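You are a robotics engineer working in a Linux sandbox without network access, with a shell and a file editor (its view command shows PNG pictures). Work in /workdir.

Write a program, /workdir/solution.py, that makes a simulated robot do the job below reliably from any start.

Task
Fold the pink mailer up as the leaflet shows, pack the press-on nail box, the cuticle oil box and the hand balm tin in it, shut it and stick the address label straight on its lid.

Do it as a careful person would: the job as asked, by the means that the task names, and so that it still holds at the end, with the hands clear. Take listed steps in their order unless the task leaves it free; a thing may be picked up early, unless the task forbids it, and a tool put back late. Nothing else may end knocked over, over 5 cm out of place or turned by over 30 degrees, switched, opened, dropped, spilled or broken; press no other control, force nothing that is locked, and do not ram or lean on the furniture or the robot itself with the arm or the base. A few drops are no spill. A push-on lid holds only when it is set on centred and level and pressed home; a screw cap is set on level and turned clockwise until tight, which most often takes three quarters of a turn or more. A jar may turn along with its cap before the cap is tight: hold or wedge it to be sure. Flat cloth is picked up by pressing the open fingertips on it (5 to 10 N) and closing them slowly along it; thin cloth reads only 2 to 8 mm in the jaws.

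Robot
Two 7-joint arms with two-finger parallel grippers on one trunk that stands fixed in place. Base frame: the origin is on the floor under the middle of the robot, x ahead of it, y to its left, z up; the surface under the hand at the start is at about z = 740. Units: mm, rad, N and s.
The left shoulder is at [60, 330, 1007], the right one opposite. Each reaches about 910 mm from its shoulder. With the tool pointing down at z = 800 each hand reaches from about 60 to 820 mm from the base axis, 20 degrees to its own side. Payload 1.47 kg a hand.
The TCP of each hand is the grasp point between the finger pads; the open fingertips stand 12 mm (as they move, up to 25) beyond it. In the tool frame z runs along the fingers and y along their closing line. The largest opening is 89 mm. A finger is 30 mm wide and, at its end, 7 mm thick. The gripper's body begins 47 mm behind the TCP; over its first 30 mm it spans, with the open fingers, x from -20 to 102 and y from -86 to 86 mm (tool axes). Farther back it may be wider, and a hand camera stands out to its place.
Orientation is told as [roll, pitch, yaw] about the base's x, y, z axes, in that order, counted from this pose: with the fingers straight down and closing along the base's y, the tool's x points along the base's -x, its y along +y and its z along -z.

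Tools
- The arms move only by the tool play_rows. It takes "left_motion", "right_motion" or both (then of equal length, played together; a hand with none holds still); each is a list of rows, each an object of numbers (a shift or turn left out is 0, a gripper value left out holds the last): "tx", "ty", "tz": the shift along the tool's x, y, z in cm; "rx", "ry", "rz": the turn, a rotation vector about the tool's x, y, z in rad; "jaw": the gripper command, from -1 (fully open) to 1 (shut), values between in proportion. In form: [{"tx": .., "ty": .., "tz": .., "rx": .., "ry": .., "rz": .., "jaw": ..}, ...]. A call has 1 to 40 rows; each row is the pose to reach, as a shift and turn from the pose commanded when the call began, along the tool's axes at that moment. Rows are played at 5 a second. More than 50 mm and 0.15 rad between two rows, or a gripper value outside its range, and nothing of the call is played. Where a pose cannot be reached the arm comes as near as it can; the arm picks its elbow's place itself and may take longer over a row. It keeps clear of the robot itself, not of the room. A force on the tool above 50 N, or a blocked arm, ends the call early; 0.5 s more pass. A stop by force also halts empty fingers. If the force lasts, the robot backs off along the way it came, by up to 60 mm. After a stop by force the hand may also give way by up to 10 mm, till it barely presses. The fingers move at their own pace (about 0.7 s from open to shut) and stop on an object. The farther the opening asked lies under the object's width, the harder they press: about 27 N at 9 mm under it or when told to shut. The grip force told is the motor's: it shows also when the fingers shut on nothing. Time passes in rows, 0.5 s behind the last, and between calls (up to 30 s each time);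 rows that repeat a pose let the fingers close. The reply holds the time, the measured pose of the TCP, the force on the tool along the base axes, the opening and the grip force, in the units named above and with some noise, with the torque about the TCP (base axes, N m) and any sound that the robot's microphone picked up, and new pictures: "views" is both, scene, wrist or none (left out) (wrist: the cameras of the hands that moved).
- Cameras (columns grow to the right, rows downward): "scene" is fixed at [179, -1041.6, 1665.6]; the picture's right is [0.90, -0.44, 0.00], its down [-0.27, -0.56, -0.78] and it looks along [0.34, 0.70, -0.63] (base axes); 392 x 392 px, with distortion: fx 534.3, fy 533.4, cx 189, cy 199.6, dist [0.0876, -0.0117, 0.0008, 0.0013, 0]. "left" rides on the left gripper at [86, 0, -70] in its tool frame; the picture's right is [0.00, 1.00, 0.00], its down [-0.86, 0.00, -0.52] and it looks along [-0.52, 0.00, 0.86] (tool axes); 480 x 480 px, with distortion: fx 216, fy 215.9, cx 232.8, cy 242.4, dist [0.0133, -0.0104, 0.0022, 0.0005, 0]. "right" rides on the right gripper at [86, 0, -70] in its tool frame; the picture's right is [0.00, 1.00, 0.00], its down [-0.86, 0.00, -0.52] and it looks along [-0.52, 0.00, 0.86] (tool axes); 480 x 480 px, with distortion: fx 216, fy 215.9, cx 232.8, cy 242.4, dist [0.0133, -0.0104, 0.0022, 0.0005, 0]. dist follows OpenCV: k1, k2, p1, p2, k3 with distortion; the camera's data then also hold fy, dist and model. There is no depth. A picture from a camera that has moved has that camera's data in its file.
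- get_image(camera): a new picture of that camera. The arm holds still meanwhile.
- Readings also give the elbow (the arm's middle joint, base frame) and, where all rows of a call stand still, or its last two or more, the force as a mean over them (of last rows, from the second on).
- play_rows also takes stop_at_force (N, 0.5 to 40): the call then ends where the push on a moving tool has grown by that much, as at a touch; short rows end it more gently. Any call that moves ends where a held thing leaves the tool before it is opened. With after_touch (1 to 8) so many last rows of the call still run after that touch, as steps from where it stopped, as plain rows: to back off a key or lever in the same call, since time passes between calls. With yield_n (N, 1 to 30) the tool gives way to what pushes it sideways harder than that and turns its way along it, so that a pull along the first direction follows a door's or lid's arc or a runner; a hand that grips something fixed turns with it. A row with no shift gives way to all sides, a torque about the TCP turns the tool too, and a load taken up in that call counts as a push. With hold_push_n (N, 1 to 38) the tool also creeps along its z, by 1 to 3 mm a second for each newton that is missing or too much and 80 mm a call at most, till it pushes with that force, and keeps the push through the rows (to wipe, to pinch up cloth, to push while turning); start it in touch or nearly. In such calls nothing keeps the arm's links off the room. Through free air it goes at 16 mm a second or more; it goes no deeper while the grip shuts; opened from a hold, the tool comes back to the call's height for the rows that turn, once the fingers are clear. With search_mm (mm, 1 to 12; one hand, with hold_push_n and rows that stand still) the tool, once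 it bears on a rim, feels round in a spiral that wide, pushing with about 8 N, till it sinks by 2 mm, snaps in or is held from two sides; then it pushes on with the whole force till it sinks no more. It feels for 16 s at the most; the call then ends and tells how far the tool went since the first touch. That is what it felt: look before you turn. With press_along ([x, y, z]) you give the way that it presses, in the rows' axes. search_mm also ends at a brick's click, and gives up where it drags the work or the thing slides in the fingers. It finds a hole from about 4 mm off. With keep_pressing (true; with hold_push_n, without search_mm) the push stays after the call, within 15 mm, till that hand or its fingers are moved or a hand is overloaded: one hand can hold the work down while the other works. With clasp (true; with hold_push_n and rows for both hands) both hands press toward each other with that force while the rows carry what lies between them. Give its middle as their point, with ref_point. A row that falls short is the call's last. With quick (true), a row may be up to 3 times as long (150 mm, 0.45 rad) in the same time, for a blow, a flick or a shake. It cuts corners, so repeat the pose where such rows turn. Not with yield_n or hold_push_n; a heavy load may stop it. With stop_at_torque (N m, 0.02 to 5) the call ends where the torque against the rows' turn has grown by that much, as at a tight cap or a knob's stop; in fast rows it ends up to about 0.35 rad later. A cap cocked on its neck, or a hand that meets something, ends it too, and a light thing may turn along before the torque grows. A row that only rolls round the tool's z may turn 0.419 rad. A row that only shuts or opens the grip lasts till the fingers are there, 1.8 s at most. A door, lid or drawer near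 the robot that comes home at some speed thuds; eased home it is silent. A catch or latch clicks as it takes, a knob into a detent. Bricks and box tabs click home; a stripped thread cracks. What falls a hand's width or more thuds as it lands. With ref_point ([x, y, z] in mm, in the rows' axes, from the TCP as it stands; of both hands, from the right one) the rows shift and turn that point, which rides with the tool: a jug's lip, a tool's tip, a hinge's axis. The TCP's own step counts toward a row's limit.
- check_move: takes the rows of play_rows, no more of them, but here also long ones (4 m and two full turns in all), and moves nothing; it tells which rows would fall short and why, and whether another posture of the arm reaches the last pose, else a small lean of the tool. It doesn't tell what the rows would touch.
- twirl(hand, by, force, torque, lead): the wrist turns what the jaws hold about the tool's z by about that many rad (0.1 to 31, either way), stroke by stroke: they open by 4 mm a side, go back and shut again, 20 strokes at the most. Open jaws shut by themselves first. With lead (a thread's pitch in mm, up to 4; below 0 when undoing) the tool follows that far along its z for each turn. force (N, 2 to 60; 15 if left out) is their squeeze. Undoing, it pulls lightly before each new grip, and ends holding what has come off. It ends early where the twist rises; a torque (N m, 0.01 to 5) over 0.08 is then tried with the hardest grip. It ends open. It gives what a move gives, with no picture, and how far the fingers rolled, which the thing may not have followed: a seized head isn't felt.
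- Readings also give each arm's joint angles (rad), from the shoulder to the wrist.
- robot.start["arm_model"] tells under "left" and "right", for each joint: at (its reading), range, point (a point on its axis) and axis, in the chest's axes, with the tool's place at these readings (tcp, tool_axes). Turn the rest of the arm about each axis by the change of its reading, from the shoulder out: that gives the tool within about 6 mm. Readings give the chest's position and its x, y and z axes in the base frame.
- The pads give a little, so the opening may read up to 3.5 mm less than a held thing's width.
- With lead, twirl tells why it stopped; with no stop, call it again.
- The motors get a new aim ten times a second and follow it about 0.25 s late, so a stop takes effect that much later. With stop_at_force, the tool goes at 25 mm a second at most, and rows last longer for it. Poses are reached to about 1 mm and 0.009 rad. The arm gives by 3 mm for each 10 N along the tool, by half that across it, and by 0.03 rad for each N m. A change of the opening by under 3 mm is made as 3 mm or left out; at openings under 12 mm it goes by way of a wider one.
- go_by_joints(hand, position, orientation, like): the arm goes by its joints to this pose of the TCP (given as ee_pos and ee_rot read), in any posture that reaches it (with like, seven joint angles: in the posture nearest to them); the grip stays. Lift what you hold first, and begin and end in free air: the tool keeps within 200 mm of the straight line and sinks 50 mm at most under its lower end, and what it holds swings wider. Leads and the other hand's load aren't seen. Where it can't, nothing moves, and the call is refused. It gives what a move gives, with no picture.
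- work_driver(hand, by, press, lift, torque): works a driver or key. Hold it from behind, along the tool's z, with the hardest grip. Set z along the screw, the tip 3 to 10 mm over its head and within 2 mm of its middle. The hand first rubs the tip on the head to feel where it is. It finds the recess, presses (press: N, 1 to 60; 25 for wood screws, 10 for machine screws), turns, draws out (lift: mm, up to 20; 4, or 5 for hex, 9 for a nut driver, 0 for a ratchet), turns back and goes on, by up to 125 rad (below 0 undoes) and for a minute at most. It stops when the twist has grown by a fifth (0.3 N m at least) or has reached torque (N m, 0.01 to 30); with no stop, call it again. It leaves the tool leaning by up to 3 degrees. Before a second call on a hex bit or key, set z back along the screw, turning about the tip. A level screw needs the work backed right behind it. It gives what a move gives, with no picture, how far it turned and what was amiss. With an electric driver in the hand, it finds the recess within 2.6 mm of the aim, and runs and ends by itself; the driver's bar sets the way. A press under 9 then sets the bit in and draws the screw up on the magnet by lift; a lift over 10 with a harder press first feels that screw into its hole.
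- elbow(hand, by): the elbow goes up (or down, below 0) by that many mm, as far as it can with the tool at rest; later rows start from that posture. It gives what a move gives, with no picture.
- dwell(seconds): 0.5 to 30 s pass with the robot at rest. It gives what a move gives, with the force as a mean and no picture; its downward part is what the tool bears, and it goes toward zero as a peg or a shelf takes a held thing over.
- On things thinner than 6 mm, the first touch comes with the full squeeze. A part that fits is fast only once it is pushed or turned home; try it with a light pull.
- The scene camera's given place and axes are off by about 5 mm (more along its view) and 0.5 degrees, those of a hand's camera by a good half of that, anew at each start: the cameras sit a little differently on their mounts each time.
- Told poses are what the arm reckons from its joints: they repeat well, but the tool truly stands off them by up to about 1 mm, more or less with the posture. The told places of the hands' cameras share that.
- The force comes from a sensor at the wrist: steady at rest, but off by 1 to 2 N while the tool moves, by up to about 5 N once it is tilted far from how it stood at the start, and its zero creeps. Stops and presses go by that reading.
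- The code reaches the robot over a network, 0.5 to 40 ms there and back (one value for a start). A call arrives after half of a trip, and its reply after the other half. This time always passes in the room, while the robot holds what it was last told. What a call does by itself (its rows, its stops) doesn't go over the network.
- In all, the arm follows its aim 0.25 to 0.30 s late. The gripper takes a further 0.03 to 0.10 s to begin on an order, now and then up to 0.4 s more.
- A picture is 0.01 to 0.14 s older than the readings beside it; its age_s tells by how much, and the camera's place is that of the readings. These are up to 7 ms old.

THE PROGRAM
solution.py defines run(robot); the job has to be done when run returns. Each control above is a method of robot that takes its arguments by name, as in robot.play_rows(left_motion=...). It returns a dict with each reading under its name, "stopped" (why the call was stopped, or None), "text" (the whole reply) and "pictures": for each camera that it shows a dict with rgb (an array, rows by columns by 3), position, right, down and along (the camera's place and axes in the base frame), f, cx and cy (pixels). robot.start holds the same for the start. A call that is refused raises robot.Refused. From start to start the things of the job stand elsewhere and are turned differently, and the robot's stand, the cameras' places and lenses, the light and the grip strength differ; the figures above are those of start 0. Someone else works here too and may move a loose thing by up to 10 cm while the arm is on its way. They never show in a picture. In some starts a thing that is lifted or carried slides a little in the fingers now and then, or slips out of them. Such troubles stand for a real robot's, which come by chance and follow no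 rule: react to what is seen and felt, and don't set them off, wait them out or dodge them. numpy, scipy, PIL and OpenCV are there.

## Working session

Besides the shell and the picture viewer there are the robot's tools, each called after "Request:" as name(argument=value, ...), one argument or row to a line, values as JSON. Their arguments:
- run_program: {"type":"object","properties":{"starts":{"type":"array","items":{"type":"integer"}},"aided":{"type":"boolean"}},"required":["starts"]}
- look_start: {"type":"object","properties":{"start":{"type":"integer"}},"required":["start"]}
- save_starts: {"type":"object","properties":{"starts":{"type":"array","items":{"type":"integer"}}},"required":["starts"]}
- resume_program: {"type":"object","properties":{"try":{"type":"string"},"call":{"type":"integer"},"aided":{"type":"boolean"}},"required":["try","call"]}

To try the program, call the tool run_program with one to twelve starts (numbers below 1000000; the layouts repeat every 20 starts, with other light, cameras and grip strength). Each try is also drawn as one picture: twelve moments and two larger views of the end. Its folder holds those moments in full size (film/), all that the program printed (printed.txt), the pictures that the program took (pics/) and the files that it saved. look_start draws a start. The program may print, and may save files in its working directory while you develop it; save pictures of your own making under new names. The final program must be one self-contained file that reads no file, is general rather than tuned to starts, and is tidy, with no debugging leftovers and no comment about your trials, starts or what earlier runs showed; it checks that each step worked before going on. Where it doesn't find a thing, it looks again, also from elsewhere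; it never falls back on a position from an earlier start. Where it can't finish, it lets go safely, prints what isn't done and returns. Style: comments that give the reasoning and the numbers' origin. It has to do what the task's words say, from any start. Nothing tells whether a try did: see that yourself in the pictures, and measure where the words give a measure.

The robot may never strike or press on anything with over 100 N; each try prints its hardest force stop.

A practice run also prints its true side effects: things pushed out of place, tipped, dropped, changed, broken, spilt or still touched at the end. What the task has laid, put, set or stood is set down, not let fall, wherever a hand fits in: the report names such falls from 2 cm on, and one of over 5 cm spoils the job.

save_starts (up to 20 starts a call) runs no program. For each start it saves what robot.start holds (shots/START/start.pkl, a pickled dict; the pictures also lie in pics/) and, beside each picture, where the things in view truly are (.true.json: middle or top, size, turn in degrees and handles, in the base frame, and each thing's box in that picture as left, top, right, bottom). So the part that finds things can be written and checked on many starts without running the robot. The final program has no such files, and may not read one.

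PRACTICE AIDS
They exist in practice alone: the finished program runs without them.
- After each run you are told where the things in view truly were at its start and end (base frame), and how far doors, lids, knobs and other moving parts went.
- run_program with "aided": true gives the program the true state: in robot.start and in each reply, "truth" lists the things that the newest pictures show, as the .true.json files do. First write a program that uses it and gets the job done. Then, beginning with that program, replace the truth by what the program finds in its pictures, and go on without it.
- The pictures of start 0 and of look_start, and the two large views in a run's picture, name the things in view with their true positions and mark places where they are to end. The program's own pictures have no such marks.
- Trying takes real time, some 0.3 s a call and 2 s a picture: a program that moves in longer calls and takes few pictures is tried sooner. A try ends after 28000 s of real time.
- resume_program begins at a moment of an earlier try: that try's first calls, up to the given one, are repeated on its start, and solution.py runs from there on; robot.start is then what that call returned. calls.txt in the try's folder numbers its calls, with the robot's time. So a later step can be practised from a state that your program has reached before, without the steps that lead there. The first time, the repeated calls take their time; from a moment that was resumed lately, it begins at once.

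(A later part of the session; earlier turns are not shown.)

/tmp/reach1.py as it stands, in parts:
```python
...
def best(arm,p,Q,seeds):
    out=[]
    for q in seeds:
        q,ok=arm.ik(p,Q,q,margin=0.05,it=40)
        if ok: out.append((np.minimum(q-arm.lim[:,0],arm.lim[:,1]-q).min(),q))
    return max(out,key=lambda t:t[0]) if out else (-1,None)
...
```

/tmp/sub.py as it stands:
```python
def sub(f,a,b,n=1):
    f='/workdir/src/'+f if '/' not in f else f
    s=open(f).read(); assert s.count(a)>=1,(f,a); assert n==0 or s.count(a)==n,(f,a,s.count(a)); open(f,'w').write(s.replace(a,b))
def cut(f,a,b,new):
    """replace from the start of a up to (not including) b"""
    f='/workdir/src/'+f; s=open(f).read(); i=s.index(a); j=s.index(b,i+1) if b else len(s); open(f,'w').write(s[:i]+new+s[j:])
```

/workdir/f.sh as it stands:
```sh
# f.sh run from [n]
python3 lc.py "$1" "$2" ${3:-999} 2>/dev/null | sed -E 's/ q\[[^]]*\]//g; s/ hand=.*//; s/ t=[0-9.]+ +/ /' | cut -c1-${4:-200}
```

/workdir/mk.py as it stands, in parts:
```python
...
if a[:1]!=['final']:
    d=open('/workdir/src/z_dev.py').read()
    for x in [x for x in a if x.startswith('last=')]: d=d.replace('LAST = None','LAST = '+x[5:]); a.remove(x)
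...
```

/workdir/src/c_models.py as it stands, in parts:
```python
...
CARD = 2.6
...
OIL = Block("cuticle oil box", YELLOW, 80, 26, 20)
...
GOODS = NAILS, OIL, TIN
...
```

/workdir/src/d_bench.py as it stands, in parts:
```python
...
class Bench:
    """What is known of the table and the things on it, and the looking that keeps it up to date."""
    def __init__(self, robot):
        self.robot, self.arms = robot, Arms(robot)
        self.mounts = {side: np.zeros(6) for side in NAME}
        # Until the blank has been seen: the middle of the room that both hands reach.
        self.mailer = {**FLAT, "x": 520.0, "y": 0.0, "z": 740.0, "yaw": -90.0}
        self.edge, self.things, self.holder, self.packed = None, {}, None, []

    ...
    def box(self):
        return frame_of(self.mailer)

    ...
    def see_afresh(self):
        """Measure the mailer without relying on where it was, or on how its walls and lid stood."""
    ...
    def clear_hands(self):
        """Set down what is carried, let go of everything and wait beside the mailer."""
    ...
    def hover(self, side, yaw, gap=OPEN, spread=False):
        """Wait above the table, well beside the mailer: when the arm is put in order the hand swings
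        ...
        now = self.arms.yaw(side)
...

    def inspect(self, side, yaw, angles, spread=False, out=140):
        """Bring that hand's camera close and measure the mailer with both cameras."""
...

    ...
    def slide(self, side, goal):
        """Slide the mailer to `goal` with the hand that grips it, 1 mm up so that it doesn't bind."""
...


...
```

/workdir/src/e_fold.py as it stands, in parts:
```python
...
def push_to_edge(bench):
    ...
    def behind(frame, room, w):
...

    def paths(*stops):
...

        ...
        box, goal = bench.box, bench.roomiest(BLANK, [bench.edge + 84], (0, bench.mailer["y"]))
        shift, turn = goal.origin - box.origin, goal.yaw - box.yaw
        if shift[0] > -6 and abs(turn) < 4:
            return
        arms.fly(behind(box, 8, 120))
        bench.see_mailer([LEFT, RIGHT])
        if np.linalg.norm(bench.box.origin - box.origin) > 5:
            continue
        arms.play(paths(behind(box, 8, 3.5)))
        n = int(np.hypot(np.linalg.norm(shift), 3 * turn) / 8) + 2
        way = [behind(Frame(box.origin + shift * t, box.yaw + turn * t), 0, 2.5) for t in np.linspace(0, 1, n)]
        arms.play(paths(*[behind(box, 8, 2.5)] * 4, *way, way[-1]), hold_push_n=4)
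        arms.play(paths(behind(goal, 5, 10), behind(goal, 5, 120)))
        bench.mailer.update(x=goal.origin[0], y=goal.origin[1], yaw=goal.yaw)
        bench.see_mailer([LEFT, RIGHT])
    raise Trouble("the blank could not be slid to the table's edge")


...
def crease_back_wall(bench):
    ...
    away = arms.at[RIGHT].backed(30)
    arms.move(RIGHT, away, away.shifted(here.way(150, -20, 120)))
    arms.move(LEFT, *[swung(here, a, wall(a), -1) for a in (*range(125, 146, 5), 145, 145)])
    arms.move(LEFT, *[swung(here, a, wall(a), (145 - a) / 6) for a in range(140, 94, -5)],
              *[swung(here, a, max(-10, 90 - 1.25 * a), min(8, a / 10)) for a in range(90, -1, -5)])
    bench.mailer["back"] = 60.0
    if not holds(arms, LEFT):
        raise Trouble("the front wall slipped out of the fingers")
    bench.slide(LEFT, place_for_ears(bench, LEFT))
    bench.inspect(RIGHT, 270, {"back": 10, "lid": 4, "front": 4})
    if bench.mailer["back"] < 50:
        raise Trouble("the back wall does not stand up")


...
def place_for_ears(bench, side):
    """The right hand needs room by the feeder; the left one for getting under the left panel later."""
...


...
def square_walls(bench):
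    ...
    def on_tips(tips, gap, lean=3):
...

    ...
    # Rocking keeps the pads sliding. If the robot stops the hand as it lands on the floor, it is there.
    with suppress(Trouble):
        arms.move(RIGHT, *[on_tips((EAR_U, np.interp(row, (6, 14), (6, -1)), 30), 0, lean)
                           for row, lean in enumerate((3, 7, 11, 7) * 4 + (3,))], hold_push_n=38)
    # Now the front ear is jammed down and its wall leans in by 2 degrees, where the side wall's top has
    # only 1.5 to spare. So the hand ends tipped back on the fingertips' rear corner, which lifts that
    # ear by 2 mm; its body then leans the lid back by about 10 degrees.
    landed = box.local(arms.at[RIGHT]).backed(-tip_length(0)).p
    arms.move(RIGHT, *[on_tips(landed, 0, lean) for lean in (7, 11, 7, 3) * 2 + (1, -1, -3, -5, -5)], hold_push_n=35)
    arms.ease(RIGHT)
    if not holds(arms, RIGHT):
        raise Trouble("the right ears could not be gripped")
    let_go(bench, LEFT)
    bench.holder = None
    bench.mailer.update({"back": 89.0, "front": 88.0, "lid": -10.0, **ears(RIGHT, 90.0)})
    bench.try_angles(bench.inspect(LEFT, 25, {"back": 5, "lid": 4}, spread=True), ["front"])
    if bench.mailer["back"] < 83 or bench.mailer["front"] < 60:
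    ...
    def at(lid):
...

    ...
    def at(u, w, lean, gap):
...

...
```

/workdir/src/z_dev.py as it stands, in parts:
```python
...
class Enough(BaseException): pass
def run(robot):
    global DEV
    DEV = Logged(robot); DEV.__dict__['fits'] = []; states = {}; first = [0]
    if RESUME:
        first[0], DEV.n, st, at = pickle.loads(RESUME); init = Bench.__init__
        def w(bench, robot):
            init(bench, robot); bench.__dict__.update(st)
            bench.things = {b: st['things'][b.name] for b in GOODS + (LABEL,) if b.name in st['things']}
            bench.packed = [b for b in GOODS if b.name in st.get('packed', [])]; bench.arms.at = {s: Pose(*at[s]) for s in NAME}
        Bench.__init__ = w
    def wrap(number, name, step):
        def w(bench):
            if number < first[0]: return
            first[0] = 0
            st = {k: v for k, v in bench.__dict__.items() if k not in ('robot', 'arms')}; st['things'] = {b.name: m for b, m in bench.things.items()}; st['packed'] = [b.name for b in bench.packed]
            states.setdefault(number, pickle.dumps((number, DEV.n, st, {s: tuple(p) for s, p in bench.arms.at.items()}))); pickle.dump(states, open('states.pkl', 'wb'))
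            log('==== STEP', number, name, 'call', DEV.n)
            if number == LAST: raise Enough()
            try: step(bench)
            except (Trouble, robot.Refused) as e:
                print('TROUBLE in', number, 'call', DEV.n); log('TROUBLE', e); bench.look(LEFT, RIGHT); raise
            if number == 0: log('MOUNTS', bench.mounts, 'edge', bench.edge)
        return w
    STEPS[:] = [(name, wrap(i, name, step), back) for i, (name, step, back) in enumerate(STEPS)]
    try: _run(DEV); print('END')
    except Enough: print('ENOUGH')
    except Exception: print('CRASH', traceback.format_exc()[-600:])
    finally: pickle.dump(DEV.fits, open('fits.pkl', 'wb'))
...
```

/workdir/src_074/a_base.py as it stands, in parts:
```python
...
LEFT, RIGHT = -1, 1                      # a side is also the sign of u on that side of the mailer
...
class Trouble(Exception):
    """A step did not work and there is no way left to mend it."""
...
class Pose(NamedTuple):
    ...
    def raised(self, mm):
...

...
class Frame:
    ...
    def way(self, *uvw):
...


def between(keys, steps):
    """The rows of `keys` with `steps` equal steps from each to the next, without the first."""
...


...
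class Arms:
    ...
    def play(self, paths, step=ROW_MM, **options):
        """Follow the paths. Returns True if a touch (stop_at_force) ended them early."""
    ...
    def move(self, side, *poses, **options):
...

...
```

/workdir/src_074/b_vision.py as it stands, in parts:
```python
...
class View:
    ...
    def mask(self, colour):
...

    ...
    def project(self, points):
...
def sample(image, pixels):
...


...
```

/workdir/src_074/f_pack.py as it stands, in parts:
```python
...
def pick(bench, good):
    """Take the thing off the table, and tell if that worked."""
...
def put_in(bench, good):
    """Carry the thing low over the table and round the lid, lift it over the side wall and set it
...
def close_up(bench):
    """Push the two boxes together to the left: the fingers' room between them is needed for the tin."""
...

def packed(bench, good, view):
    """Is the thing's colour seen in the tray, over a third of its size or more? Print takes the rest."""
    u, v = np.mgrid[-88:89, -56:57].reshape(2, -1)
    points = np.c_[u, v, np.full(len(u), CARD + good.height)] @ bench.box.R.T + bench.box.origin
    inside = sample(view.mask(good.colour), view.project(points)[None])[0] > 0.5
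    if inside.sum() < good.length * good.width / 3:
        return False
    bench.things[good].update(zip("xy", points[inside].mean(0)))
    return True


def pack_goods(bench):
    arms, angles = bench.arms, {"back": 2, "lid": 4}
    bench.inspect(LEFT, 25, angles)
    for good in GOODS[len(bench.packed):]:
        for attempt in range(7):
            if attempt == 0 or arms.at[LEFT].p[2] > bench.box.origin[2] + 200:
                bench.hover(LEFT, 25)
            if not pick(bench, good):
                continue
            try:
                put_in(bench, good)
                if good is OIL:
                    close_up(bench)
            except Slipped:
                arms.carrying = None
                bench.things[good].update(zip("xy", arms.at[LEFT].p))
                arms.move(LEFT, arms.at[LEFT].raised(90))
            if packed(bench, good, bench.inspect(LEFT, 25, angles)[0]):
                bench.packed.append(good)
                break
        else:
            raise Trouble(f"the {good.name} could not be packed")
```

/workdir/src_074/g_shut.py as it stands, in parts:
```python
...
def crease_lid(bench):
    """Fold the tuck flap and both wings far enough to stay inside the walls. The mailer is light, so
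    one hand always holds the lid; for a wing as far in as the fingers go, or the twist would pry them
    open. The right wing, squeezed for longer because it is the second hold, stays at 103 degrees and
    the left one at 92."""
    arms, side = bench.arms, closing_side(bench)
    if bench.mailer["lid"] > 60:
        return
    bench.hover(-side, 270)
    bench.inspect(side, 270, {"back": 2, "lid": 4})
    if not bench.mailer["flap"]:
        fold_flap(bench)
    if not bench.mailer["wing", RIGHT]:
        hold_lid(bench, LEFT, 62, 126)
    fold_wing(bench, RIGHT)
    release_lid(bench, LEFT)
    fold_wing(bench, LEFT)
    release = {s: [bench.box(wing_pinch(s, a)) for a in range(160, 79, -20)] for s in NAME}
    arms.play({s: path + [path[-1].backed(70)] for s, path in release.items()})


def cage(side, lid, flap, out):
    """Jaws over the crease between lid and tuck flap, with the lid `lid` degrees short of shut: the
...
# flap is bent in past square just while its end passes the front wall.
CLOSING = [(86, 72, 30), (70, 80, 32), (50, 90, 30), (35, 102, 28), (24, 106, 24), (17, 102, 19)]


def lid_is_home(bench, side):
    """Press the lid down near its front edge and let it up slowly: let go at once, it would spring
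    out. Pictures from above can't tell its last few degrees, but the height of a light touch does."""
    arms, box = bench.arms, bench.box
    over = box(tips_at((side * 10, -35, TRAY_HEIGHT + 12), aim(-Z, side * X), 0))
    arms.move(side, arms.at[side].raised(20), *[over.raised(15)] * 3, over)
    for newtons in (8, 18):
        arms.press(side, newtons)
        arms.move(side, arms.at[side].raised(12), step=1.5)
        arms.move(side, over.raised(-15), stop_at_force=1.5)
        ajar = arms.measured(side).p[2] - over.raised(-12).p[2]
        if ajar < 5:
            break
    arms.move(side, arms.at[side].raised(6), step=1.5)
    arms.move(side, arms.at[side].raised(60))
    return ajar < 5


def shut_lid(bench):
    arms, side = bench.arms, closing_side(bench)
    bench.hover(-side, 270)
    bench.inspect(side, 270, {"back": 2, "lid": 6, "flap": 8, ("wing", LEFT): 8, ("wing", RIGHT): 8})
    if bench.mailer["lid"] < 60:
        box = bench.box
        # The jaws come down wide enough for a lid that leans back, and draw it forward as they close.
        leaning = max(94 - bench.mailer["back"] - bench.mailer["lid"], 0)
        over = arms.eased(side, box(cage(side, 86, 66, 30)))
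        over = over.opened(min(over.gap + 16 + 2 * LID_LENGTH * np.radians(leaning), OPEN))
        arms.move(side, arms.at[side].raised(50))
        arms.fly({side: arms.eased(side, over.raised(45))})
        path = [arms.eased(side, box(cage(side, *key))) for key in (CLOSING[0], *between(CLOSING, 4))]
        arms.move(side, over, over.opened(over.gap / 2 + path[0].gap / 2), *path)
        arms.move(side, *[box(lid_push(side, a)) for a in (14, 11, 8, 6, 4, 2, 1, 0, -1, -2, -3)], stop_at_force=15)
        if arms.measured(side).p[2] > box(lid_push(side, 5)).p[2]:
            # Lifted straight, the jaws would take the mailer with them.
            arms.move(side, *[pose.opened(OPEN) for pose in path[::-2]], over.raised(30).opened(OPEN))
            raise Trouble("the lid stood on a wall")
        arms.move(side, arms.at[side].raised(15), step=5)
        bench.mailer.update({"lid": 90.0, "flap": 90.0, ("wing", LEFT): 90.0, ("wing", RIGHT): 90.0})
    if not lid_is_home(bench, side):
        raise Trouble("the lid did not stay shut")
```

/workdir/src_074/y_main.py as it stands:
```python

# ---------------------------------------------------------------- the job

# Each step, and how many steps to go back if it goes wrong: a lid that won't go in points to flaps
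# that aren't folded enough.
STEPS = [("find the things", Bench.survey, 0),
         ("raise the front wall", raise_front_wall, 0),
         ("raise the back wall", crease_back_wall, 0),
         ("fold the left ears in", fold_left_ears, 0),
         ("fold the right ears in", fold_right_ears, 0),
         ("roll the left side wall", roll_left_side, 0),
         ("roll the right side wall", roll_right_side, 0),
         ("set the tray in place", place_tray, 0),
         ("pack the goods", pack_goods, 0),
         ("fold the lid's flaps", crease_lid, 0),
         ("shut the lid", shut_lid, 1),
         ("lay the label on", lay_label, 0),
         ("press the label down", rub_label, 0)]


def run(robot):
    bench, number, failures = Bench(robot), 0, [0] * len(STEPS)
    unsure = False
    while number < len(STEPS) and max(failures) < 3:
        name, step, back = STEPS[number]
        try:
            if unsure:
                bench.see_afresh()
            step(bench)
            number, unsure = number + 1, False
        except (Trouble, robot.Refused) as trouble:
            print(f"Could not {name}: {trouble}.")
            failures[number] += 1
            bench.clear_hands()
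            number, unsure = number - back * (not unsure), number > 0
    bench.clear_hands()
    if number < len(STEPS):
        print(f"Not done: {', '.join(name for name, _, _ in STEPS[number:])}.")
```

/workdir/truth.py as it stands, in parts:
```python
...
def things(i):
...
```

```bash
cd /workdir && sh f.sh 078_87 "==== STEP 10" 70 200 | cut -c1-200 | grep -v picture | head -70
```

```text
==== STEP 10 shut the lid call 247
#248 shut_lid:1451/hover/fly l7   |l[421 264 994] F[0 0 0] w88.9/0 |r[535 -180 927] F[0 0 0] w45.6/0 T BW=90.3 L=-4.4 RBE=89.5 RFE=89.5 RIW=92.3 RLW=103.4 ROW=89.5 RWT=87.0 TF=76.7 (454 -27 741 -90 0)
#249 shut_lid:1452/inspect/fly r7   |r[429 -166 949] F[0 0 0] w88.9/0 T FW=89.4
FIT pink mailer agree 774 like 0.96 [0.96, 0.94] x=454.9 y=-27.8 yaw=-90.4 back=89.7 lid=-3.5 flap=77.9 wing-1=94.8 wing+1=99.8 ERR [ 0.9 -0.8 -0.4]
#252 shut_lid:1459 r2   |r[429 -166 999] F[0 0 0] w88.9/0 T LLW=91.4
#253 shut_lid:1460/fly r5   |r[508 -38 977] F[0 0 0] w83.9/0 T LWT=87.5
#254 shut_lid:1462 r23   |r[438 -38 834] F[1 1 4] w71.4/4 T BW=91.3 LLW=91.2 L=63.5 RLW=103.2 TF=114.4 (453 -27 741 -90 0)
#255 shut_lid:1463 r11 stop_at_force=15 !! stopped in row 3 (right hand): the held thing left the tool |r[421 -38 835] F[-1 1 4] w62.8/3 T L=72.5 TF=105.2 (445 -27 741 -91 0)
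#256 shut_lid:1463 r9 stop_at_force=15  |r[420 -38 821] F[-1 -2 9] w68.6/13 T FW=89.5 L=81.4 TF=100.2 (445 -27 741 -90 0)
#257 shut_lid:1468 r3  !! stopped in row 3 (right hand): the held thing left the tool |r[419 -38 831] F[-1 0 2] w63.2/0 T L=77.5 TF=99.5
#258 shut_lid:1468 r1   T L=77.0 TF=99.8
#259 lid_is_home:1436 r5   |r[424 -36 850] F[-2 -3 18] w48.4/26 T BW=90.1 L=69.2 RLW=103.1 TF=115.8 (442 -26 747 -91 5)
#260 lid_is_home:1438/press r6 push=8 keepFalse  |r[421 -36 853] F[-2 0 9] w48.4/27 T BW=90.0 L=62.2 (442 -26 742 -91 0)
#261 lid_is_home:1439 r8   |r[421 -37 863] F[-2 1 6] w42.1/27 T L=57.0 (442 -26 741 -91 0)
#262 lid_is_home:1440 r1 stop_at_force=1.5 !! stopped in row 1 (right hand): touch |r[421 -37 866] F[-2 0 6] w40.2/28 T BW=90.1 L=55.4 (442 -26 742 -91 0)
#263 lid_is_home:1438/press r6 push=18 keepFalse  |r[422 -37 859] F[-2 -2 13] w39.8/26 T BW=90.0 L=66.1 (442 -26 747 -91 5)
#264 lid_is_home:1439 r8   |r[420 -36 866] F[-2 0 6] w36.7/26 T BW=89.9 L=57.9 (442 -26 742 -90 1)
#265 lid_is_home:1440 r2 stop_at_force=1.5 !! stopped in row 1 (right hand): touch |r[421 -36 869] F[-3 -1 6] w35.1/22 T BW=89.8 L=56.0 TF=115.7 (443 -26 742 -91 0)
#266 lid_is_home:1444 r4   |r[421 -36 874] F[-1 0 4] w32.8/27 T BW=90.3 L=52.7 TF=115.8 (443 -26 741 -91 0)
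#267 lid_is_home:1445 r2  !! stopped in row 2 (right hand): the held thing left the tool |r[421 -37 932] F[0 0 0] w0.0/18 T BW=90.6 L=37.4 TF=78.1 (432 -28 741 -90 0)
#268 lid_is_home:1445 r1   |r[421 -37 935] F[0 0 0] w0.0/22 T TF=76.9
TROUBLE the lid did not stay shut
#271 clear_hands:722/hover/fly l1   |l[426 263 994] F[-1 0 0] w88.9/0
#272 clear_hands:722/hover/fly r7   |r[423 -318 995] F[0 0 1] w88.9/0 T LFE=89.5 LIW=91.8 LOW=89.5
SEARCH pink mailer score 0.78 moved [-24.   0.] ERR [-1.1  0.2 -0.4] ([432.0, -28.0, 741.0], 0)
FIT pink mailer agree 555 like 0.94 [0.93, 0.95] x=432.0 y=-27.3 yaw=-90.3 front=88.5 back=89.0 lid=39.0 ERR [-0.   0.7 -0.3]
==== STEP 9 fold the lid's flaps call 276
#277 crease_lid:1392/hover/fly l1   |l[403 263 994] F[-1 0 0] w88.9/0
#278 crease_lid:1393/inspect/fly r4   |r[411 -167 950] F[0 0 0] w88.9/0
FIT pink mailer agree 489 like 0.88 [0.85, 0.95] x=431.8 y=-28.7 yaw=-90.3 back=89.5 lid=38.6 ERR [-0.2 -0.7 -0.3]
#281 fold_wing:1374/fly r7   |r[520 -190 928] F[0 1 1] w40.2/0
#282 fold_wing:1375 r19   |r[490 -110 879] F[0 0 1] w0.0/23
#283 release_lid:1349/grip r4   |r[490 -110 879] F[0 0 0] w30.0/0
#284 release_lid:1350 r2   |r[490 -175 943] F[0 0 1] w30.0/0
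#285 fold_wing:1372/fly r2   |r[521 -216 945] F[0 0 0] w0.0/22
#286 fold_wing:1373 r24   |r[466 -208 935] F[0 0 1] w0.0/23
#287 fold_wing:1374/fly r5   |r[520 -190 928] F[0 0 1] w40.2/0
#288 fold_wing:1375 r19   |r[490 -110 878] F[0 0 1] w0.0/21
#289 release_lid:1349/grip r4   |r[490 -110 878] F[0 0 0] w30.0/0
#290 release_lid:1350 r2   |r[490 -173 943] F[0 0 1] w30.0/0
#291 fold_wing:1372/fly r2   |r[521 -216 944] F[0 0 1] w0.0/23
#292 fold_wing:1373 r24   |r[466 -208 934] F[0 0 0] w0.0/23
#293 fold_wing:1374/fly r5   |r[520 -191 928] F[0 0 1] w40.2/0
#294 fold_wing:1375 r19   |r[490 -110 879] F[0 0 0] w0.0/23
#295 release_lid:1349/grip r4   |r[490 -110 879] F[0 0 1] w30.0/0
#296 release_lid:1350 r2   |r[490 -174 942] F[0 0 1] w30.0/0
TROUBLE the lid's wing could not be squeezed flat
#299 clear_hands:722/hover/fly l1  
#300 clear_hands:722/hover/fly r6   |r[400 -319 994] F[0 0 0] w88.5/0
FIT pink mailer agree 555 like 0.94 [0.94, 0.93] x=432.6 y=-30.4 yaw=-90.1 front=87.9 back=90.2 lid=52.4 ERR [ 0.6 -2.4 -0.1]
==== STEP 9 fold the lid's flaps call 304
#305 crease_lid:1392/hover/fly l1   |l[403 260 994] F[0 1 0] w88.9/0
#306 crease_lid:1393/inspect/fly r4   |r[413 -172 950] F[0 0 1] w88.5/0
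FIT pink mailer agree 486 like 0.9 [0.87, 0.96] x=432.6 y=-29.6 yaw=-90.3 back=90.1 lid=53.5 ERR [ 0.6 -1.6 -0.3]
#309 hold_lid:1341/fly l6   |l[494 114 945] F[-2 0 0] w39.8/0 T LBE=89.5
#310 hold_lid:1342 l2   |l[494 50 882] F[-2 1 -1] w39.8/0
#311 hold_lid:1343/grip l5   |l[494 50 881] F[-2 1 0] w0.0/23
TROUBLE the lid could not be gripped
#314 clear_hands:720/grip l4   |l[494 50 881] F[-2 1 0] w21.8/0
#315 clear_hands:721 l2   |l[494 100 931] F[-2 1 0] w21.8/0
#316 clear_hands:722/hover/fly l6   |l[404 261 994] F[0 1 0] w88.9/0
#317 clear_hands:722/hover/fly r4   |r[402 -320 994] F[0 0 1] w88.5/0
FIT pink mailer agree 576 like 0.94 [0.95, 0.93] x=432.9 y=-30.1 yaw=-90.3 front=87.4 back=90.4 lid=53.0 ERR [ 0.9 -2.1 -0.3]
==== STEP 9 fold the lid's flaps call 321
#322 crease_lid:1392/hover/fly l1  
#323 crease_lid:1393/inspect/fly r4   |r[412 -170 950] F[0 0 1] w88.5/0
FIT pink mailer agree 504 like 0.89 [0.86, 0.96] x=432.4 y=-29.9 yaw=-90.6 back=90.0 lid=53.8 ERR [ 0.4 -1.9 -0.6]
#326 hold_lid:1341/fly l6   |l[495 113 945] F[-2 1 0] w39.8/0
#327 hold_lid:1342 l2   |l[494 50 881] F[-2 1 -1] w39.8/0
#328 hold_lid:1343/grip l5   |l[494 49 882] F[-2 1 0] w0.0/23
```

```bash
cd /workdir && cat t_packed.py && ls runs | tail -30 | tr '\n' ' '
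```

```text
import sys,glob,re,json,pickle
src=''.join(open(f).read() for f in sorted(glob.glob('/workdir/src/[a-y]_*.py'))); exec(src)
def load(d):
    log=open(d+'/log.txt').read(); calls=[(int(m),c) for m,c in re.findall(r'#(\d+) picture (\w+)',log)]
    fs=sorted(glob.glob(d+'/pics/*.png'))[-len(calls):]; return log,dict((c[0],(f,c[1])) for c,f in zip(calls,fs))
def view(f,mount):
    cam=json.load(open(f[:-4]+'.json')); cam['rgb']=cv2.imread(f)[...,::-1]; return View(cam,mount)
for d in sorted(sum([glob.glob('/workdir/runs/%s_*'%a) for a in sys.argv[1:]],[])):
    log,pics=load(d); fits=pickle.load(open(d+'/fits.pkl','rb')); S=pickle.load(open(d+'/states.pkl','rb'))
    if 8 not in S: continue
    st=pickle.loads(S[8])[2]; out=[]
    ms=list(re.finditer(r'pack_goods:\d+/inspect(:\d+)?/fly',log))[:4]
    for m in (ms[0],ms[-1]):
        j=m.end(); calls=[int(m) for m in re.findall(r'#(\d+) picture',log[j:])][:2]
        model=dict(st['mailer']); model.update({k:float(v) for k,v in re.findall(r' (\w+)=(-?[\d.]+)',re.search(r'FIT.*?ERR',log[j:]).group(0))})
        v=view(pics[calls[0]][0],st['mounts'][LEFT]); box=frame_of(model)
        for g in GOODS:
            u,w=np.mgrid[-88:89,-56:57].reshape(2,-1)
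            P=np.c_[u,w,np.full(len(u),CARD+g.height)]@box.R.T+box.origin
            out.append('/'.join('%.2f'%((sample(v.mask(g.colour._replace(saturation=g.colour.saturation*k)),v.project(P)[None])[0]>.5).sum()/(g.length*g.width)) for k in (1,.75,.5)))
        out.append('|')
    print(d[-3:],' '.join(out))
074_start65 074_start66 074_start68 074_start70 074_start73 074_start76 074_start79 074_start81 075_start61 076_start61 077_start40 077_start47 077_start58 077_start61 077_start63 077_start65 077_start68 077_start76 078_start100 078_start101 078_start104 078_start83 078_start85 078_start87 078_start88 078_start90 078_start92 078_start96 078_start98 078_start99 
```

```bash
cd /workdir && sed -e 's/for m in (ms\[0\],ms\[-1\]):/for m in ms:/' -e 's/for k in (1,.75,.5)/for k in (.5,)/' t_packed.py > t_packed2.py && python3 t_packed2.py 073 074 078 2>&1 | cut -c1-120
```

```text
t40 0.00 0.00 0.00 | 0.65 0.00 0.00 | 0.65 0.66 0.00 | 0.66 0.69 0.60 |
t47 0.00 0.00 0.00 | 0.78 0.00 0.00 | 0.75 0.94 0.00 | 0.75 0.96 0.76 |
t49 0.00 0.00 0.00 | 0.82 0.00 0.00 | 0.79 0.89 0.00 | 0.79 0.92 0.77 |
t50 0.00 0.00 0.00 | 0.71 0.00 0.00 | 0.70 0.83 0.00 | 0.71 0.87 0.74 |
t51 0.00 0.00 0.00 | 0.67 0.00 0.00 | 0.69 0.71 0.00 | 0.67 0.75 0.46 |
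t52 0.00 0.00 0.00 | 0.00 0.00 0.00 | 0.67 0.00 0.00 | 0.70 0.69 0.00 |
t54 0.00 0.00 0.00 | 0.71 0.00 0.00 | 0.67 0.89 0.00 | 0.67 0.92 0.71 |
t55 0.00 0.00 0.00 | 0.79 0.00 0.00 | 0.75 0.97 0.00 | 0.74 0.99 0.78 |
t57 0.00 0.00 0.00 | 0.81 0.00 0.00 | 0.76 0.95 0.00 | 0.77 0.96 0.78 |
t58 0.00 0.00 0.00 | 0.77 0.00 0.00 | 0.73 0.94 0.00 | 0.72 0.95 0.77 |
t62 0.00 0.00 0.00 | 0.77 0.00 0.00 | 0.75 0.96 0.00 | 0.74 0.98 0.75 |
t64 0.00 0.00 0.00 | 0.77 0.00 0.00 | 0.75 0.92 0.00 | 0.74 0.95 0.74 |
t65 0.00 0.00 0.00 | 0.72 0.00 0.00 | 0.69 0.93 0.00 | 0.69 0.93 0.77 |
t66 0.00 0.00 0.00 | 0.00 0.00 0.00 | 0.71 0.00 0.00 | 0.70 0.89 0.00 |
t70 0.00 0.00 0.00 | 0.00 0.00 0.00 | 0.80 0.00 0.00 | 0.77 0.94 0.00 |
t73 0.00 0.00 0.00 | 0.77 0.00 0.00 | 0.74 0.96 0.00 | 0.74 0.97 0.78 |
t79 0.00 0.00 0.00 | 0.71 0.00 0.00 | 0.69 0.90 0.00 | 0.69 0.91 0.64 |
t81 0.00 0.00 0.00 | 0.68 0.00 0.00 | 0.67 0.79 0.00 | 0.69 0.81 0.73 |
100 0.00 0.00 0.00 | 0.73 0.00 0.00 | 0.71 0.83 0.00 | 0.71 0.83 0.72 |
101 0.00 0.00 0.00 | 0.67 0.00 0.00 | 0.66 0.90 0.00 | 0.65 0.93 0.43 |
104 0.00 0.00 0.00 | 0.58 0.00 0.00 | 0.60 0.94 0.00 | 0.59 0.96 0.67 |
t85 0.00 0.00 0.00 | 0.83 0.00 0.00 | 0.78 0.97 0.00 | 0.79 0.99 0.79 |
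t87 0.00 0.00 0.00 | 0.77 0.00 0.00 | 0.75 0.92 0.00 | 0.74 0.93 0.77 |
t88 0.00 0.00 0.00 | 0.59 0.00 0.00 | 0.57 0.78 0.00 | 0.57 0.80 0.67 |
t90 0.00 0.00 0.00 | 0.69 0.00 0.00 | 0.69 0.68 0.00 | 0.67 0.69 0.67 |
t92 0.00 0.00 0.00 | 0.69 0.00 0.00 | 0.68 0.79 0.00 | 0.69 0.81 0.75 |
t96 0.00 0.00 0.00 | 0.75 0.00 0.00 | 0.72 0.91 0.00 | 0.73 0.92 0.77 |
t98 0.00 0.00 0.00 | 0.78 0.00 0.00 | 0.75 0.98 0.00 | 0.76 0.99 0.78 |
t99 0.00 0.00 0.00 | 0.64 0.00 0.00 | 0.64 0.94 0.00 | 0.63 0.95 0.55 |
```

```bash
cd /workdir && cp -r src src_078 && cp sub_helpers.py /tmp/sub.py && cat > /tmp/e1.py <<'EOF'
exec(open('/tmp/sub.py').read())
# 1
sub('e_fold.py','''    bench.slide(LEFT, place_for_ears(bench, LEFT))
    bench.inspect(RIGHT, 25, {"back": 5, "lid": 4, "front": 4}, spread=True)
    box, leaning''','''    bench.slide(LEFT, place_for_ears(bench, LEFT))
    # From well outside the back wall is seen edge on, which tells its angle best.
    bench.inspect(RIGHT, 25, {"back": 5, "lid": 4, "front": 4}, spread=True, out=235)
    box, leaning''')
# 2
sub('e_fold.py','''    arms.move(RIGHT, *[on_tips(landed, 0, lean) for lean in (7, 11, 7, 3) * 2 + (1, -1, -3, -5, -5)], hold_push_n=35)''',
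'''    arms.move(RIGHT, *[on_tips(landed, 0, lean) for lean in (5, 7, 5, 3) * 2 + (1, -1, -3, -5, -5)], hold_push_n=35)''')
# 3
sub('e_fold.py','''        arms.play(paths(behind(box, 8, 3.5)))
''','''        arms.play(paths(*[behind(box, 8, w) for w in (14, 10, 7, 5)]))
''')
# 4
sub('g_shut.py','''    arms.move(side, arms.at[side].raised(20), *[over.raised(15)] * 3, over)
''','''    arms.move(side, arms.at[side].raised(50), *[over.raised(50)] * 4, over.raised(15), over)
''')
sub('g_shut.py','''    if bench.mailer["lid"] > 60:
        return
''','')
sub('g_shut.py','''CLOSING = [(86, 72, 30), (70, 80, 32), (50, 90, 30), (35, 102, 28), (24, 106, 24), (17, 102, 19)]
''','''CLOSING = np.array([(86, 72, 30), (70, 80, 32), (50, 90, 30), (35, 102, 28), (24, 106, 24), (17, 102, 19)])


def closing_keys(short):
    """The way down for a lid that starts `short` of shut; once lowered, it springs back only half way."""
    first = [np.interp(short, CLOSING[::-1, 0], column) for column in CLOSING[::-1].T]
    return [(short, 72, 30), first, *between([first, *CLOSING[CLOSING[:, 0] < short]], 4)]
''')
sub('g_shut.py','''        box = bench.box
        # The jaws come''','''        box, short = bench.box, min(90 - bench.mailer["lid"], CLOSING[0, 0])
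        # The jaws come''')
sub('g_shut.py','box(cage(side, 86, 66, 30))','box(cage(side, short, 66, 30))')
sub('g_shut.py','for key in (CLOSING[0], *between(CLOSING, 4))]','for key in closing_keys(short)]')
# 5
cut('f_pack.py','def packed(',None,'''def packed(bench, good, view):
    """Is the thing's colour seen in the tray? Print and glare take over half of it, and pale the rest."""
    u, v = np.mgrid[-88:89, -56:57].reshape(2, -1)
    points = np.c_[u, v, np.full(len(u), CARD + good.height)] @ bench.box.R.T + bench.box.origin
    pale = good.colour._replace(saturation=good.colour.saturation / 2)
    inside = sample(view.mask(pale), view.project(points)[None])[0] > 0.5
    if inside.sum() < good.length * good.width / 8:
        return False
    bench.things[good].update(zip("xy", points[inside].mean(0)))
    return True


def pack_goods(bench):
    arms, angles = bench.arms, {"back": 2, "lid": 4}
    view = bench.inspect(LEFT, 25, angles)[0]
    for good in GOODS:
        attempts = 0
        while not packed(bench, good, view):
            attempts += 1
            if attempts > 7:
                raise Trouble(f"the {good.name} could not be packed")
            if arms.at[LEFT].p[2] > bench.box.origin[2] + 200:
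                bench.hover(LEFT, 25)
            if not pick(bench, good):
                continue
            try:
                put_in(bench, good)
                if good is OIL:
                    close_up(bench)
            except Slipped:
                arms.carrying = None
                bench.things[good].update(zip("xy", arms.at[LEFT].p))
                arms.move(LEFT, arms.at[LEFT].raised(90))
            view = bench.inspect(LEFT, 25, angles)[0]
''')
sub('d_bench.py','self.edge, self.things, self.holder, self.packed = None, {}, None, []','self.edge, self.things, self.holder = None, {}, None')
sub('z_dev.py',"bench.packed = [b for b in GOODS if b.name in st.get('packed', [])]; ","")
sub('z_dev.py',"; st['packed'] = [b.name for b in bench.packed]","")
sub('z_dev.py',"STEPS[:] = [(name, wrap(i, name, step), back) for i, (name, step, back) in enumerate(STEPS)]","STEPS[:] = [(name, wrap(i, name, step)) for i, (name, step) in enumerate(STEPS)]")
open('/workdir/src/y_main.py','w').write('''

# ---------------------------------------------------------------- the job

STEPS = [("find the things", Bench.survey),
         ("raise the front wall", raise_front_wall),
         ("raise the back wall", crease_back_wall),
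         ("fold the left ears in", fold_left_ears),
         ("fold the right ears in", fold_right_ears),
         ("roll the left side wall", roll_left_side),
         ("roll the right side wall", roll_right_side),
         ("set the tray in place", place_tray),
         ("pack the goods", pack_goods),
         ("fold the lid's flaps", crease_lid),
         ("shut the lid", shut_lid),
         ("lay the label on", lay_label),
         ("press the label down", rub_label)]


def carry_out(bench, name, step):
    """Try a step up to three times, and tell if it is done. After a mishap the hands let go, and the
    mailer is measured anew."""
    for attempt in range(3):
        try:
            if attempt and bench.things:
                bench.see_afresh()
            step(bench)
            return True
        except (Trouble, bench.robot.Refused) as trouble:
            print(f"Could not {name}: {trouble}.")
            bench.clear_hands()
    return False


def run(robot):
    bench = Bench(robot)
    for number, (name, step) in enumerate(STEPS):
        if not carry_out(bench, name, step):
            print(f"Not done: {', '.join(name for name, _ in STEPS[number:])}.")
            return
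    bench.clear_hands()
''')
EOF
python3 /tmp/e1.py && python3 mk.py && python3 - <<'EOF'
import glob
src=''.join(open(f).read() for f in sorted(glob.glob('/workdir/src/[a-y]_*.py'))); exec(src)
np.set_printoptions(precision=1,suppress=True)
for s in (86,50,37,30.1):
    print(s,[tuple(np.round(k,1).tolist()) for k in closing_keys(s)][:8], len(closing_keys(s)))
EOF
cat dry.sh
```

```text
86 [(86, 72, 30), (86.0, 72.0, 30.0), (82.0, 74.0, 30.5), (78.0, 76.0, 31.0), (74.0, 78.0, 31.5), (70.0, 80.0, 32.0), (65.0, 82.5, 31.5), (60.0, 85.0, 31.0)] 22
50 [(50, 72, 30), (50.0, 90.0, 30.0), (46.2, 93.0, 29.5), (42.5, 96.0, 29.0), (38.8, 99.0, 28.5), (35.0, 102.0, 28.0), (32.2, 103.0, 27.0), (29.5, 104.0, 26.0)] 14
37 [(37, 72, 30), (37.0, 100.4, 28.3), (36.5, 100.8, 28.2), (36.0, 101.2, 28.1), (35.5, 101.6, 28.1), (35.0, 102.0, 28.0), (32.2, 103.0, 27.0), (29.5, 104.0, 26.0)] 14
30.1 [(30.1, 72.0, 30.0), (30.1, 103.8, 26.2), (28.6, 104.3, 25.7), (27.0, 104.9, 25.1), (25.5, 105.4, 24.6), (24.0, 106.0, 24.0), (22.2, 105.0, 22.8), (20.5, 104.0, 21.5)] 10
export OMP_NUM_THREADS=1; python3 dry.py 0 1 2 3 4 5 6 7 8 9 > /tmp/d1 & python3 dry.py 10 11 12 13 14 15 16 17 18 19 > /tmp/d2; wait; python3 drysum.py
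```

Request:
run_program(
  starts=[83,87,90,92,106,109,111,113,114,115,117,122],
  aided=true,
)

```text
start 83: the program ran to its end; ended at 557 s after 310 calls; force stops 0; side effects: none; picture: runs/079_start83/film.png
truly, at the start (base frame, mm): pink mailer middle [553.0, 11.0, 741.0], turned -81.0 degrees; press-on nail box middle [516.0, 360.0, 748.0], turned -118.0 degrees; pink mailer inside top [557.0, 11.0, 743.0], turned -81.0 degrees; cuticle oil box middle [615.0, 373.0, 750.0], turned -75.0 degrees; hand balm tin middle [713.0, 284.0, 749.0], turned -83.0 degrees; address label middle [553.0, -314.0, 815.0], turned -61.0 degrees; pink mailer left inner wall middle [523.0, 201.0, 741.0], turned to 0.0 degrees (shut 90.0, open 0.0); pink mailer left wall top middle [528.0, 169.0, 741.0], turned to 0.0 degrees (shut 90.0, open 0.0); pink mailer left front ear middle [448.0, 117.0, 741.0], turned to -0.0 degrees (shut 90.0, open 0.0); pink mailer right front ear middle [486.0, -123.0, 741.0], turned to -0.0 degrees (shut 90.0, open 0.0); pink mailer front wall middle [466.0, -3.0, 741.0], turned to 0.0 degrees (shut 90.0, open 0.0); pink mailer left outer wall middle [533.0, 137.0, 741.0], turned to -0.0 degrees (shut 90.0, open 0.0); pink mailer right outer wall middle [573.0, -116.0, 741.0], turned to -0.0 degrees (shut 90.0, open 0.0); pink mailer left back ear middle [620.0, 144.0, 741.0], turned to 0.0 degrees (shut 90.0, open 0.0); pink mailer right wall top middle [578.0, -148.0, 741.0], turned to 0.0 degrees (shut 90.0, open 0.0); pink mailer right inner wall middle [583.0, -180.0, 741.0], turned to 0.0 degrees (shut 90.0, open 0.0)
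truly, at the end (base frame, mm): pink mailer middle [451.0, -41.0, 741.0], turned -90.0 degrees; address label middle [450.0, -60.0, 802.0], turned -90.0 degrees; pink mailer right wall top middle [451.0, -136.0, 801.0], turned to 88.7 degrees (shut 90.0, open 0.0); pink mailer left wall top middle [451.0, 55.0, 801.0], turned to 87.0 degrees (shut 90.0, open 0.0); label feeder middle [598.0, -289.0, 777.0], turned -61.0 degrees; pink mailer right outer wall middle [451.0, -139.0, 771.0], turned to 89.5 degrees (shut 90.0, open 0.0); pink mailer left outer wall middle [451.0, 58.0, 771.0], turned to 89.5 degrees (shut 90.0, open 0.0); pink mailer right inner wall middle [451.0, -132.0, 772.0], turned to 90.6 degrees (shut 90.0, open 0.0); pink mailer left lid wing middle [450.0, 46.0, 778.0], turned to 91.0 degrees (shut 90.0, open 0.0); pink mailer left inner wall middle [451.0, 51.0, 772.0], turned to 92.3 degrees (shut 90.0, open 0.0); pink mailer lid middle [451.0, -41.0, 800.0], turned to 89.8 degrees (shut 90.0, open 0.0); pink mailer tuck flap middle [394.0, -41.0, 773.0], turned to 89.8 degrees (shut 90.0, open 0.0); pink mailer front wall middle [391.0, -41.0, 771.0], turned to 89.4 degrees (shut 90.0, open 0.0); pink mailer back wall middle [509.0, -41.0, 771.0], turned to 90.9 degrees (shut 90.0, open 0.0)
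truly, parts that move: pink mailer left inner wall turns from 90 (shut) to 0 (open) degrees: 0 at the start, 0 to 101.7 on the way, 92.3 at the end; pink mailer left wall top turns from 90 (shut) to 0 (open) degrees: 0 at the start, 0 to 95.8 on the way, 87 at the end; pink mailer left front ear turns from 90 (shut) to 0 (open) degrees: -0 at the start, -0 to 90.1 on the way, 89.5 at the end; pink mailer right front ear turns from 90 (shut) to 0 (open) degrees: -0 at the start, -0 to 92.7 on the way, 89.5 at the end; pink mailer front wall turns from 90 (shut) to 0 (open) degrees: 0 at the start, -22 to 91.9 on the way, 89.4 at the end; pink mailer left outer wall turns from 90 (shut) to 0 (open) degrees: -0 at the start, -1.7 to 90.5 on the way, 89.5 at the end; pink mailer right outer wall turns from 90 (shut) to 0 (open) degrees: -0 at the start, -0 to 90.4 on the way, 89.5 at the end; pink mailer left back ear turns from 90 (shut) to 0 (open) degrees: 0 at the start, 0 to 90.4 on the way, 89.5 at the end
END

start 87: the program ran to its end; ended at 551 s after 294 calls; force stops 0; side effects: none; picture: runs/079_start87/film.png
truly, at the start (base frame, mm): pink mailer middle [506.0, 24.0, 741.0], turned -70.0 degrees; press-on nail box middle [443.0, 340.0, 748.0], turned -18.0 degrees; pink mailer inside top [510.0, 26.0, 743.0], turned -70.0 degrees; cuticle oil box middle [549.0, 312.0, 750.0], turned 112.0 degrees; hand balm tin middle [639.0, 301.0, 749.0], turned -82.0 degrees; address label middle [531.0, -294.0, 815.0], turned -85.0 degrees; pink mailer right front ear middle [466.0, -120.0, 741.0], turned to -0.0 degrees (shut 90.0, open 0.0); pink mailer right outer wall middle [551.0, -96.0, 741.0], turned to -0.0 degrees (shut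 90.0, open 0.0); pink mailer right wall top middle [562.0, -127.0, 741.0], turned to 0.0 degrees (shut 90.0, open 0.0); pink mailer front wall middle [423.0, -6.0, 741.0], turned to 0.0 degrees (shut 90.0, open 0.0); pink mailer right inner wall middle [573.0, -157.0, 741.0], turned to 0.0 degrees (shut 90.0, open 0.0); label feeder middle [582.0, -290.0, 777.0], turned -85.0 degrees; pink mailer left inner wall middle [439.0, 205.0, 741.0], turned to 0.0 degrees (shut 90.0, open 0.0); pink mailer right back ear middle [630.0, -59.0, 741.0], turned to 0.0 degrees (shut 90.0, open 0.0); pink mailer left wall top middle [450.0, 175.0, 741.0], turned to 0.0 degrees (shut 90.0, open 0.0); pink mailer back wall middle [589.0, 55.0, 741.0], turned to -0.0 degrees (shut 90.0, open 0.0)
truly, at the end (base frame, mm): pink mailer middle [468.0, -24.0, 741.0], turned -90.0 degrees; address label middle [468.0, -42.0, 800.0], turned -92.0 degrees; label feeder middle [581.0, -289.0, 777.0], turned -86.0 degrees; pink mailer right wall top middle [468.0, -119.0, 801.0], turned to 86.3 degrees (shut 90.0, open 0.0); pink mailer left wall top middle [468.0, 71.0, 801.0], turned to 87.0 degrees (shut 90.0, open 0.0); pink mailer right outer wall middle [468.0, -122.0, 771.0], turned to 89.5 degrees (shut 90.0, open 0.0); pink mailer left outer wall middle [468.0, 75.0, 771.0], turned to 89.5 degrees (shut 90.0, open 0.0); pink mailer right inner wall middle [468.0, -115.0, 772.0], turned to 93.0 degrees (shut 90.0, open 0.0); pink mailer right lid wing middle [469.0, -106.0, 777.0], turned to 103.1 degrees (shut 90.0, open 0.0); pink mailer left lid wing middle [468.0, 63.0, 776.0], turned to 91.0 degrees (shut 90.0, open 0.0); pink mailer left inner wall middle [468.0, 68.0, 772.0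], turned to 92.3 degrees (shut 90.0, open 0.0); pink mailer lid middle [469.0, -24.0, 798.0], turned to 91.3 degrees (shut 90.0, open 0.0); pink mailer front wall middle [409.0, -24.0, 771.0], turned to 89.4 degrees (shut 90.0, open 0.0); pink mailer tuck flap middle [412.0, -24.0, 770.0], turned to 88.2 degrees (shut 90.0, open 0.0); pink mailer back wall middle [527.0, -24.0, 771.0], turned to 91.0 degrees (shut 90.0, open 0.0)
truly, parts that move: pink mailer right front ear turns from 90 (shut) to 0 (open) degrees: -0 at the start, -0 to 90.7 on the way, 89.5 at the end; pink mailer right outer wall turns from 90 (shut) to 0 (open) degrees: -0 at the start, -0 to 90.4 on the way, 89.5 at the end; pink mailer right wall top turns from 90 (shut) to 0 (open) degrees: 0 at the start, 0 to 98.5 on the way, 86.3 at the end; pink mailer front wall turns from 90 (shut) to 0 (open) degrees: 0 at the start, -23.2 to 92.3 on the way, 89.4 at the end; pink mailer right inner wall turns from 90 (shut) to 0 (open) degrees: 0 at the start, 0 to 100.6 on the way, 93 at the end; pink mailer left inner wall turns from 90 (shut) to 0 (open) degrees: 0 at the start, 0 to 99.4 on the way, 92.3 at the end; pink mailer right back ear turns from 90 (shut) to 0 (open) degrees: 0 at the start, -0.4 to 90.5 on the way, 89.5 at the end; pink mailer left wall top turns from 90 (shut) to 0 (open) degrees: 0 at the start, 0 to 98.3 on the way, 87 at the end
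END

start 90: the program ran to its end; ended at 546 s after 292 calls; force stops 0; side effects: none; picture: runs/079_start90/film.png
truly, at the start (base frame, mm): pink mailer middle [592.0, -117.0, 741.0], turned -112.0 degrees; press-on nail box middle [588.0, 176.0, 748.0], turned -103.0 degrees; pink mailer inside top [596.0, -119.0, 743.0], turned -112.0 degrees; cuticle oil box middle [664.0, 184.0, 750.0], turned -82.0 degrees; hand balm tin middle [737.0, 144.0, 749.0], turned -86.0 degrees; address label middle [656.0, -427.0, 815.0], turned -103.0 degrees; pink mailer right front ear middle [466.0, -197.0, 741.0], turned to -0.0 degrees (shut 90.0, open 0.0); pink mailer left front ear middle [557.0, 28.0, 741.0], turned to -0.0 degrees (shut 90.0, open 0.0); pink mailer right outer wall middle [544.0, -236.0, 741.0], turned to -0.0 degrees (shut 90.0, open 0.0); pink mailer right wall top middle [532.0, -266.0, 741.0], turned to 0.0 degrees (shut 90.0, open 0.0); pink mailer front wall middle [510.0, -84.0, 741.0], turned to 0.0 degrees (shut 90.0, open 0.0); pink mailer right inner wall middle [520.0, -296.0, 741.0], turned to 0.0 degrees (shut 90.0, open 0.0); pink mailer left wall top middle [652.0, 32.0, 741.0], turned to 0.0 degrees (shut 90.0, open 0.0); pink mailer left inner wall middle [664.0, 62.0, 741.0], turned to 0.0 degrees (shut 90.0, open 0.0); pink mailer left outer wall middle [640.0, 2.0, 741.0], turned to -0.0 degrees (shut 90.0, open 0.0); pink mailer right back ear middle [627.0, -262.0, 741.0], turned to 0.0 degrees (shut 90.0, open 0.0)
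truly, at the end (base frame, mm): pink mailer middle [501.0, -160.0, 741.0], turned -89.0 degrees; address label middle [503.0, -182.0, 800.0], turned -91.0 degrees; pink mailer right wall top middle [502.0, -255.0, 801.0], turned to 87.3 degrees (shut 90.0, open 0.0); pink mailer left wall top middle [500.0, -65.0, 801.0], turned to 85.9 degrees (shut 90.0, open 0.0); pink mailer right outer wall middle [503.0, -259.0, 771.0], turned to 89.5 degrees (shut 90.0, open 0.0); pink mailer left outer wall middle [500.0, -61.0, 771.0], turned to 89.5 degrees (shut 90.0, open 0.0); pink mailer right inner wall middle [502.0, -251.0, 772.0], turned to 92.0 degrees (shut 90.0, open 0.0); pink mailer left inner wall middle [500.0, -69.0, 772.0], turned to 93.4 degrees (shut 90.0, open 0.0); pink mailer left lid wing middle [500.0, -74.0, 776.0], turned to 91.9 degrees (shut 90.0, open 0.0); pink mailer right lid wing middle [503.0, -242.0, 777.0], turned to 103.2 degrees (shut 90.0, open 0.0); label feeder middle [706.0, -438.0, 777.0], turned -103.0 degrees; pink mailer lid middle [502.0, -160.0, 798.0], turned to 91.5 degrees (shut 90.0, open 0.0); pink mailer front wall middle [442.0, -161.0, 771.0], turned to 89.4 degrees (shut 90.0, open 0.0); pink mailer tuck flap middle [445.0, -161.0, 770.0], turned to 88.1 degrees (shut 90.0, open 0.0); pink mailer back wall middle [560.0, -159.0, 771.0], turned to 90.8 degrees (shut 90.0, open 0.0)
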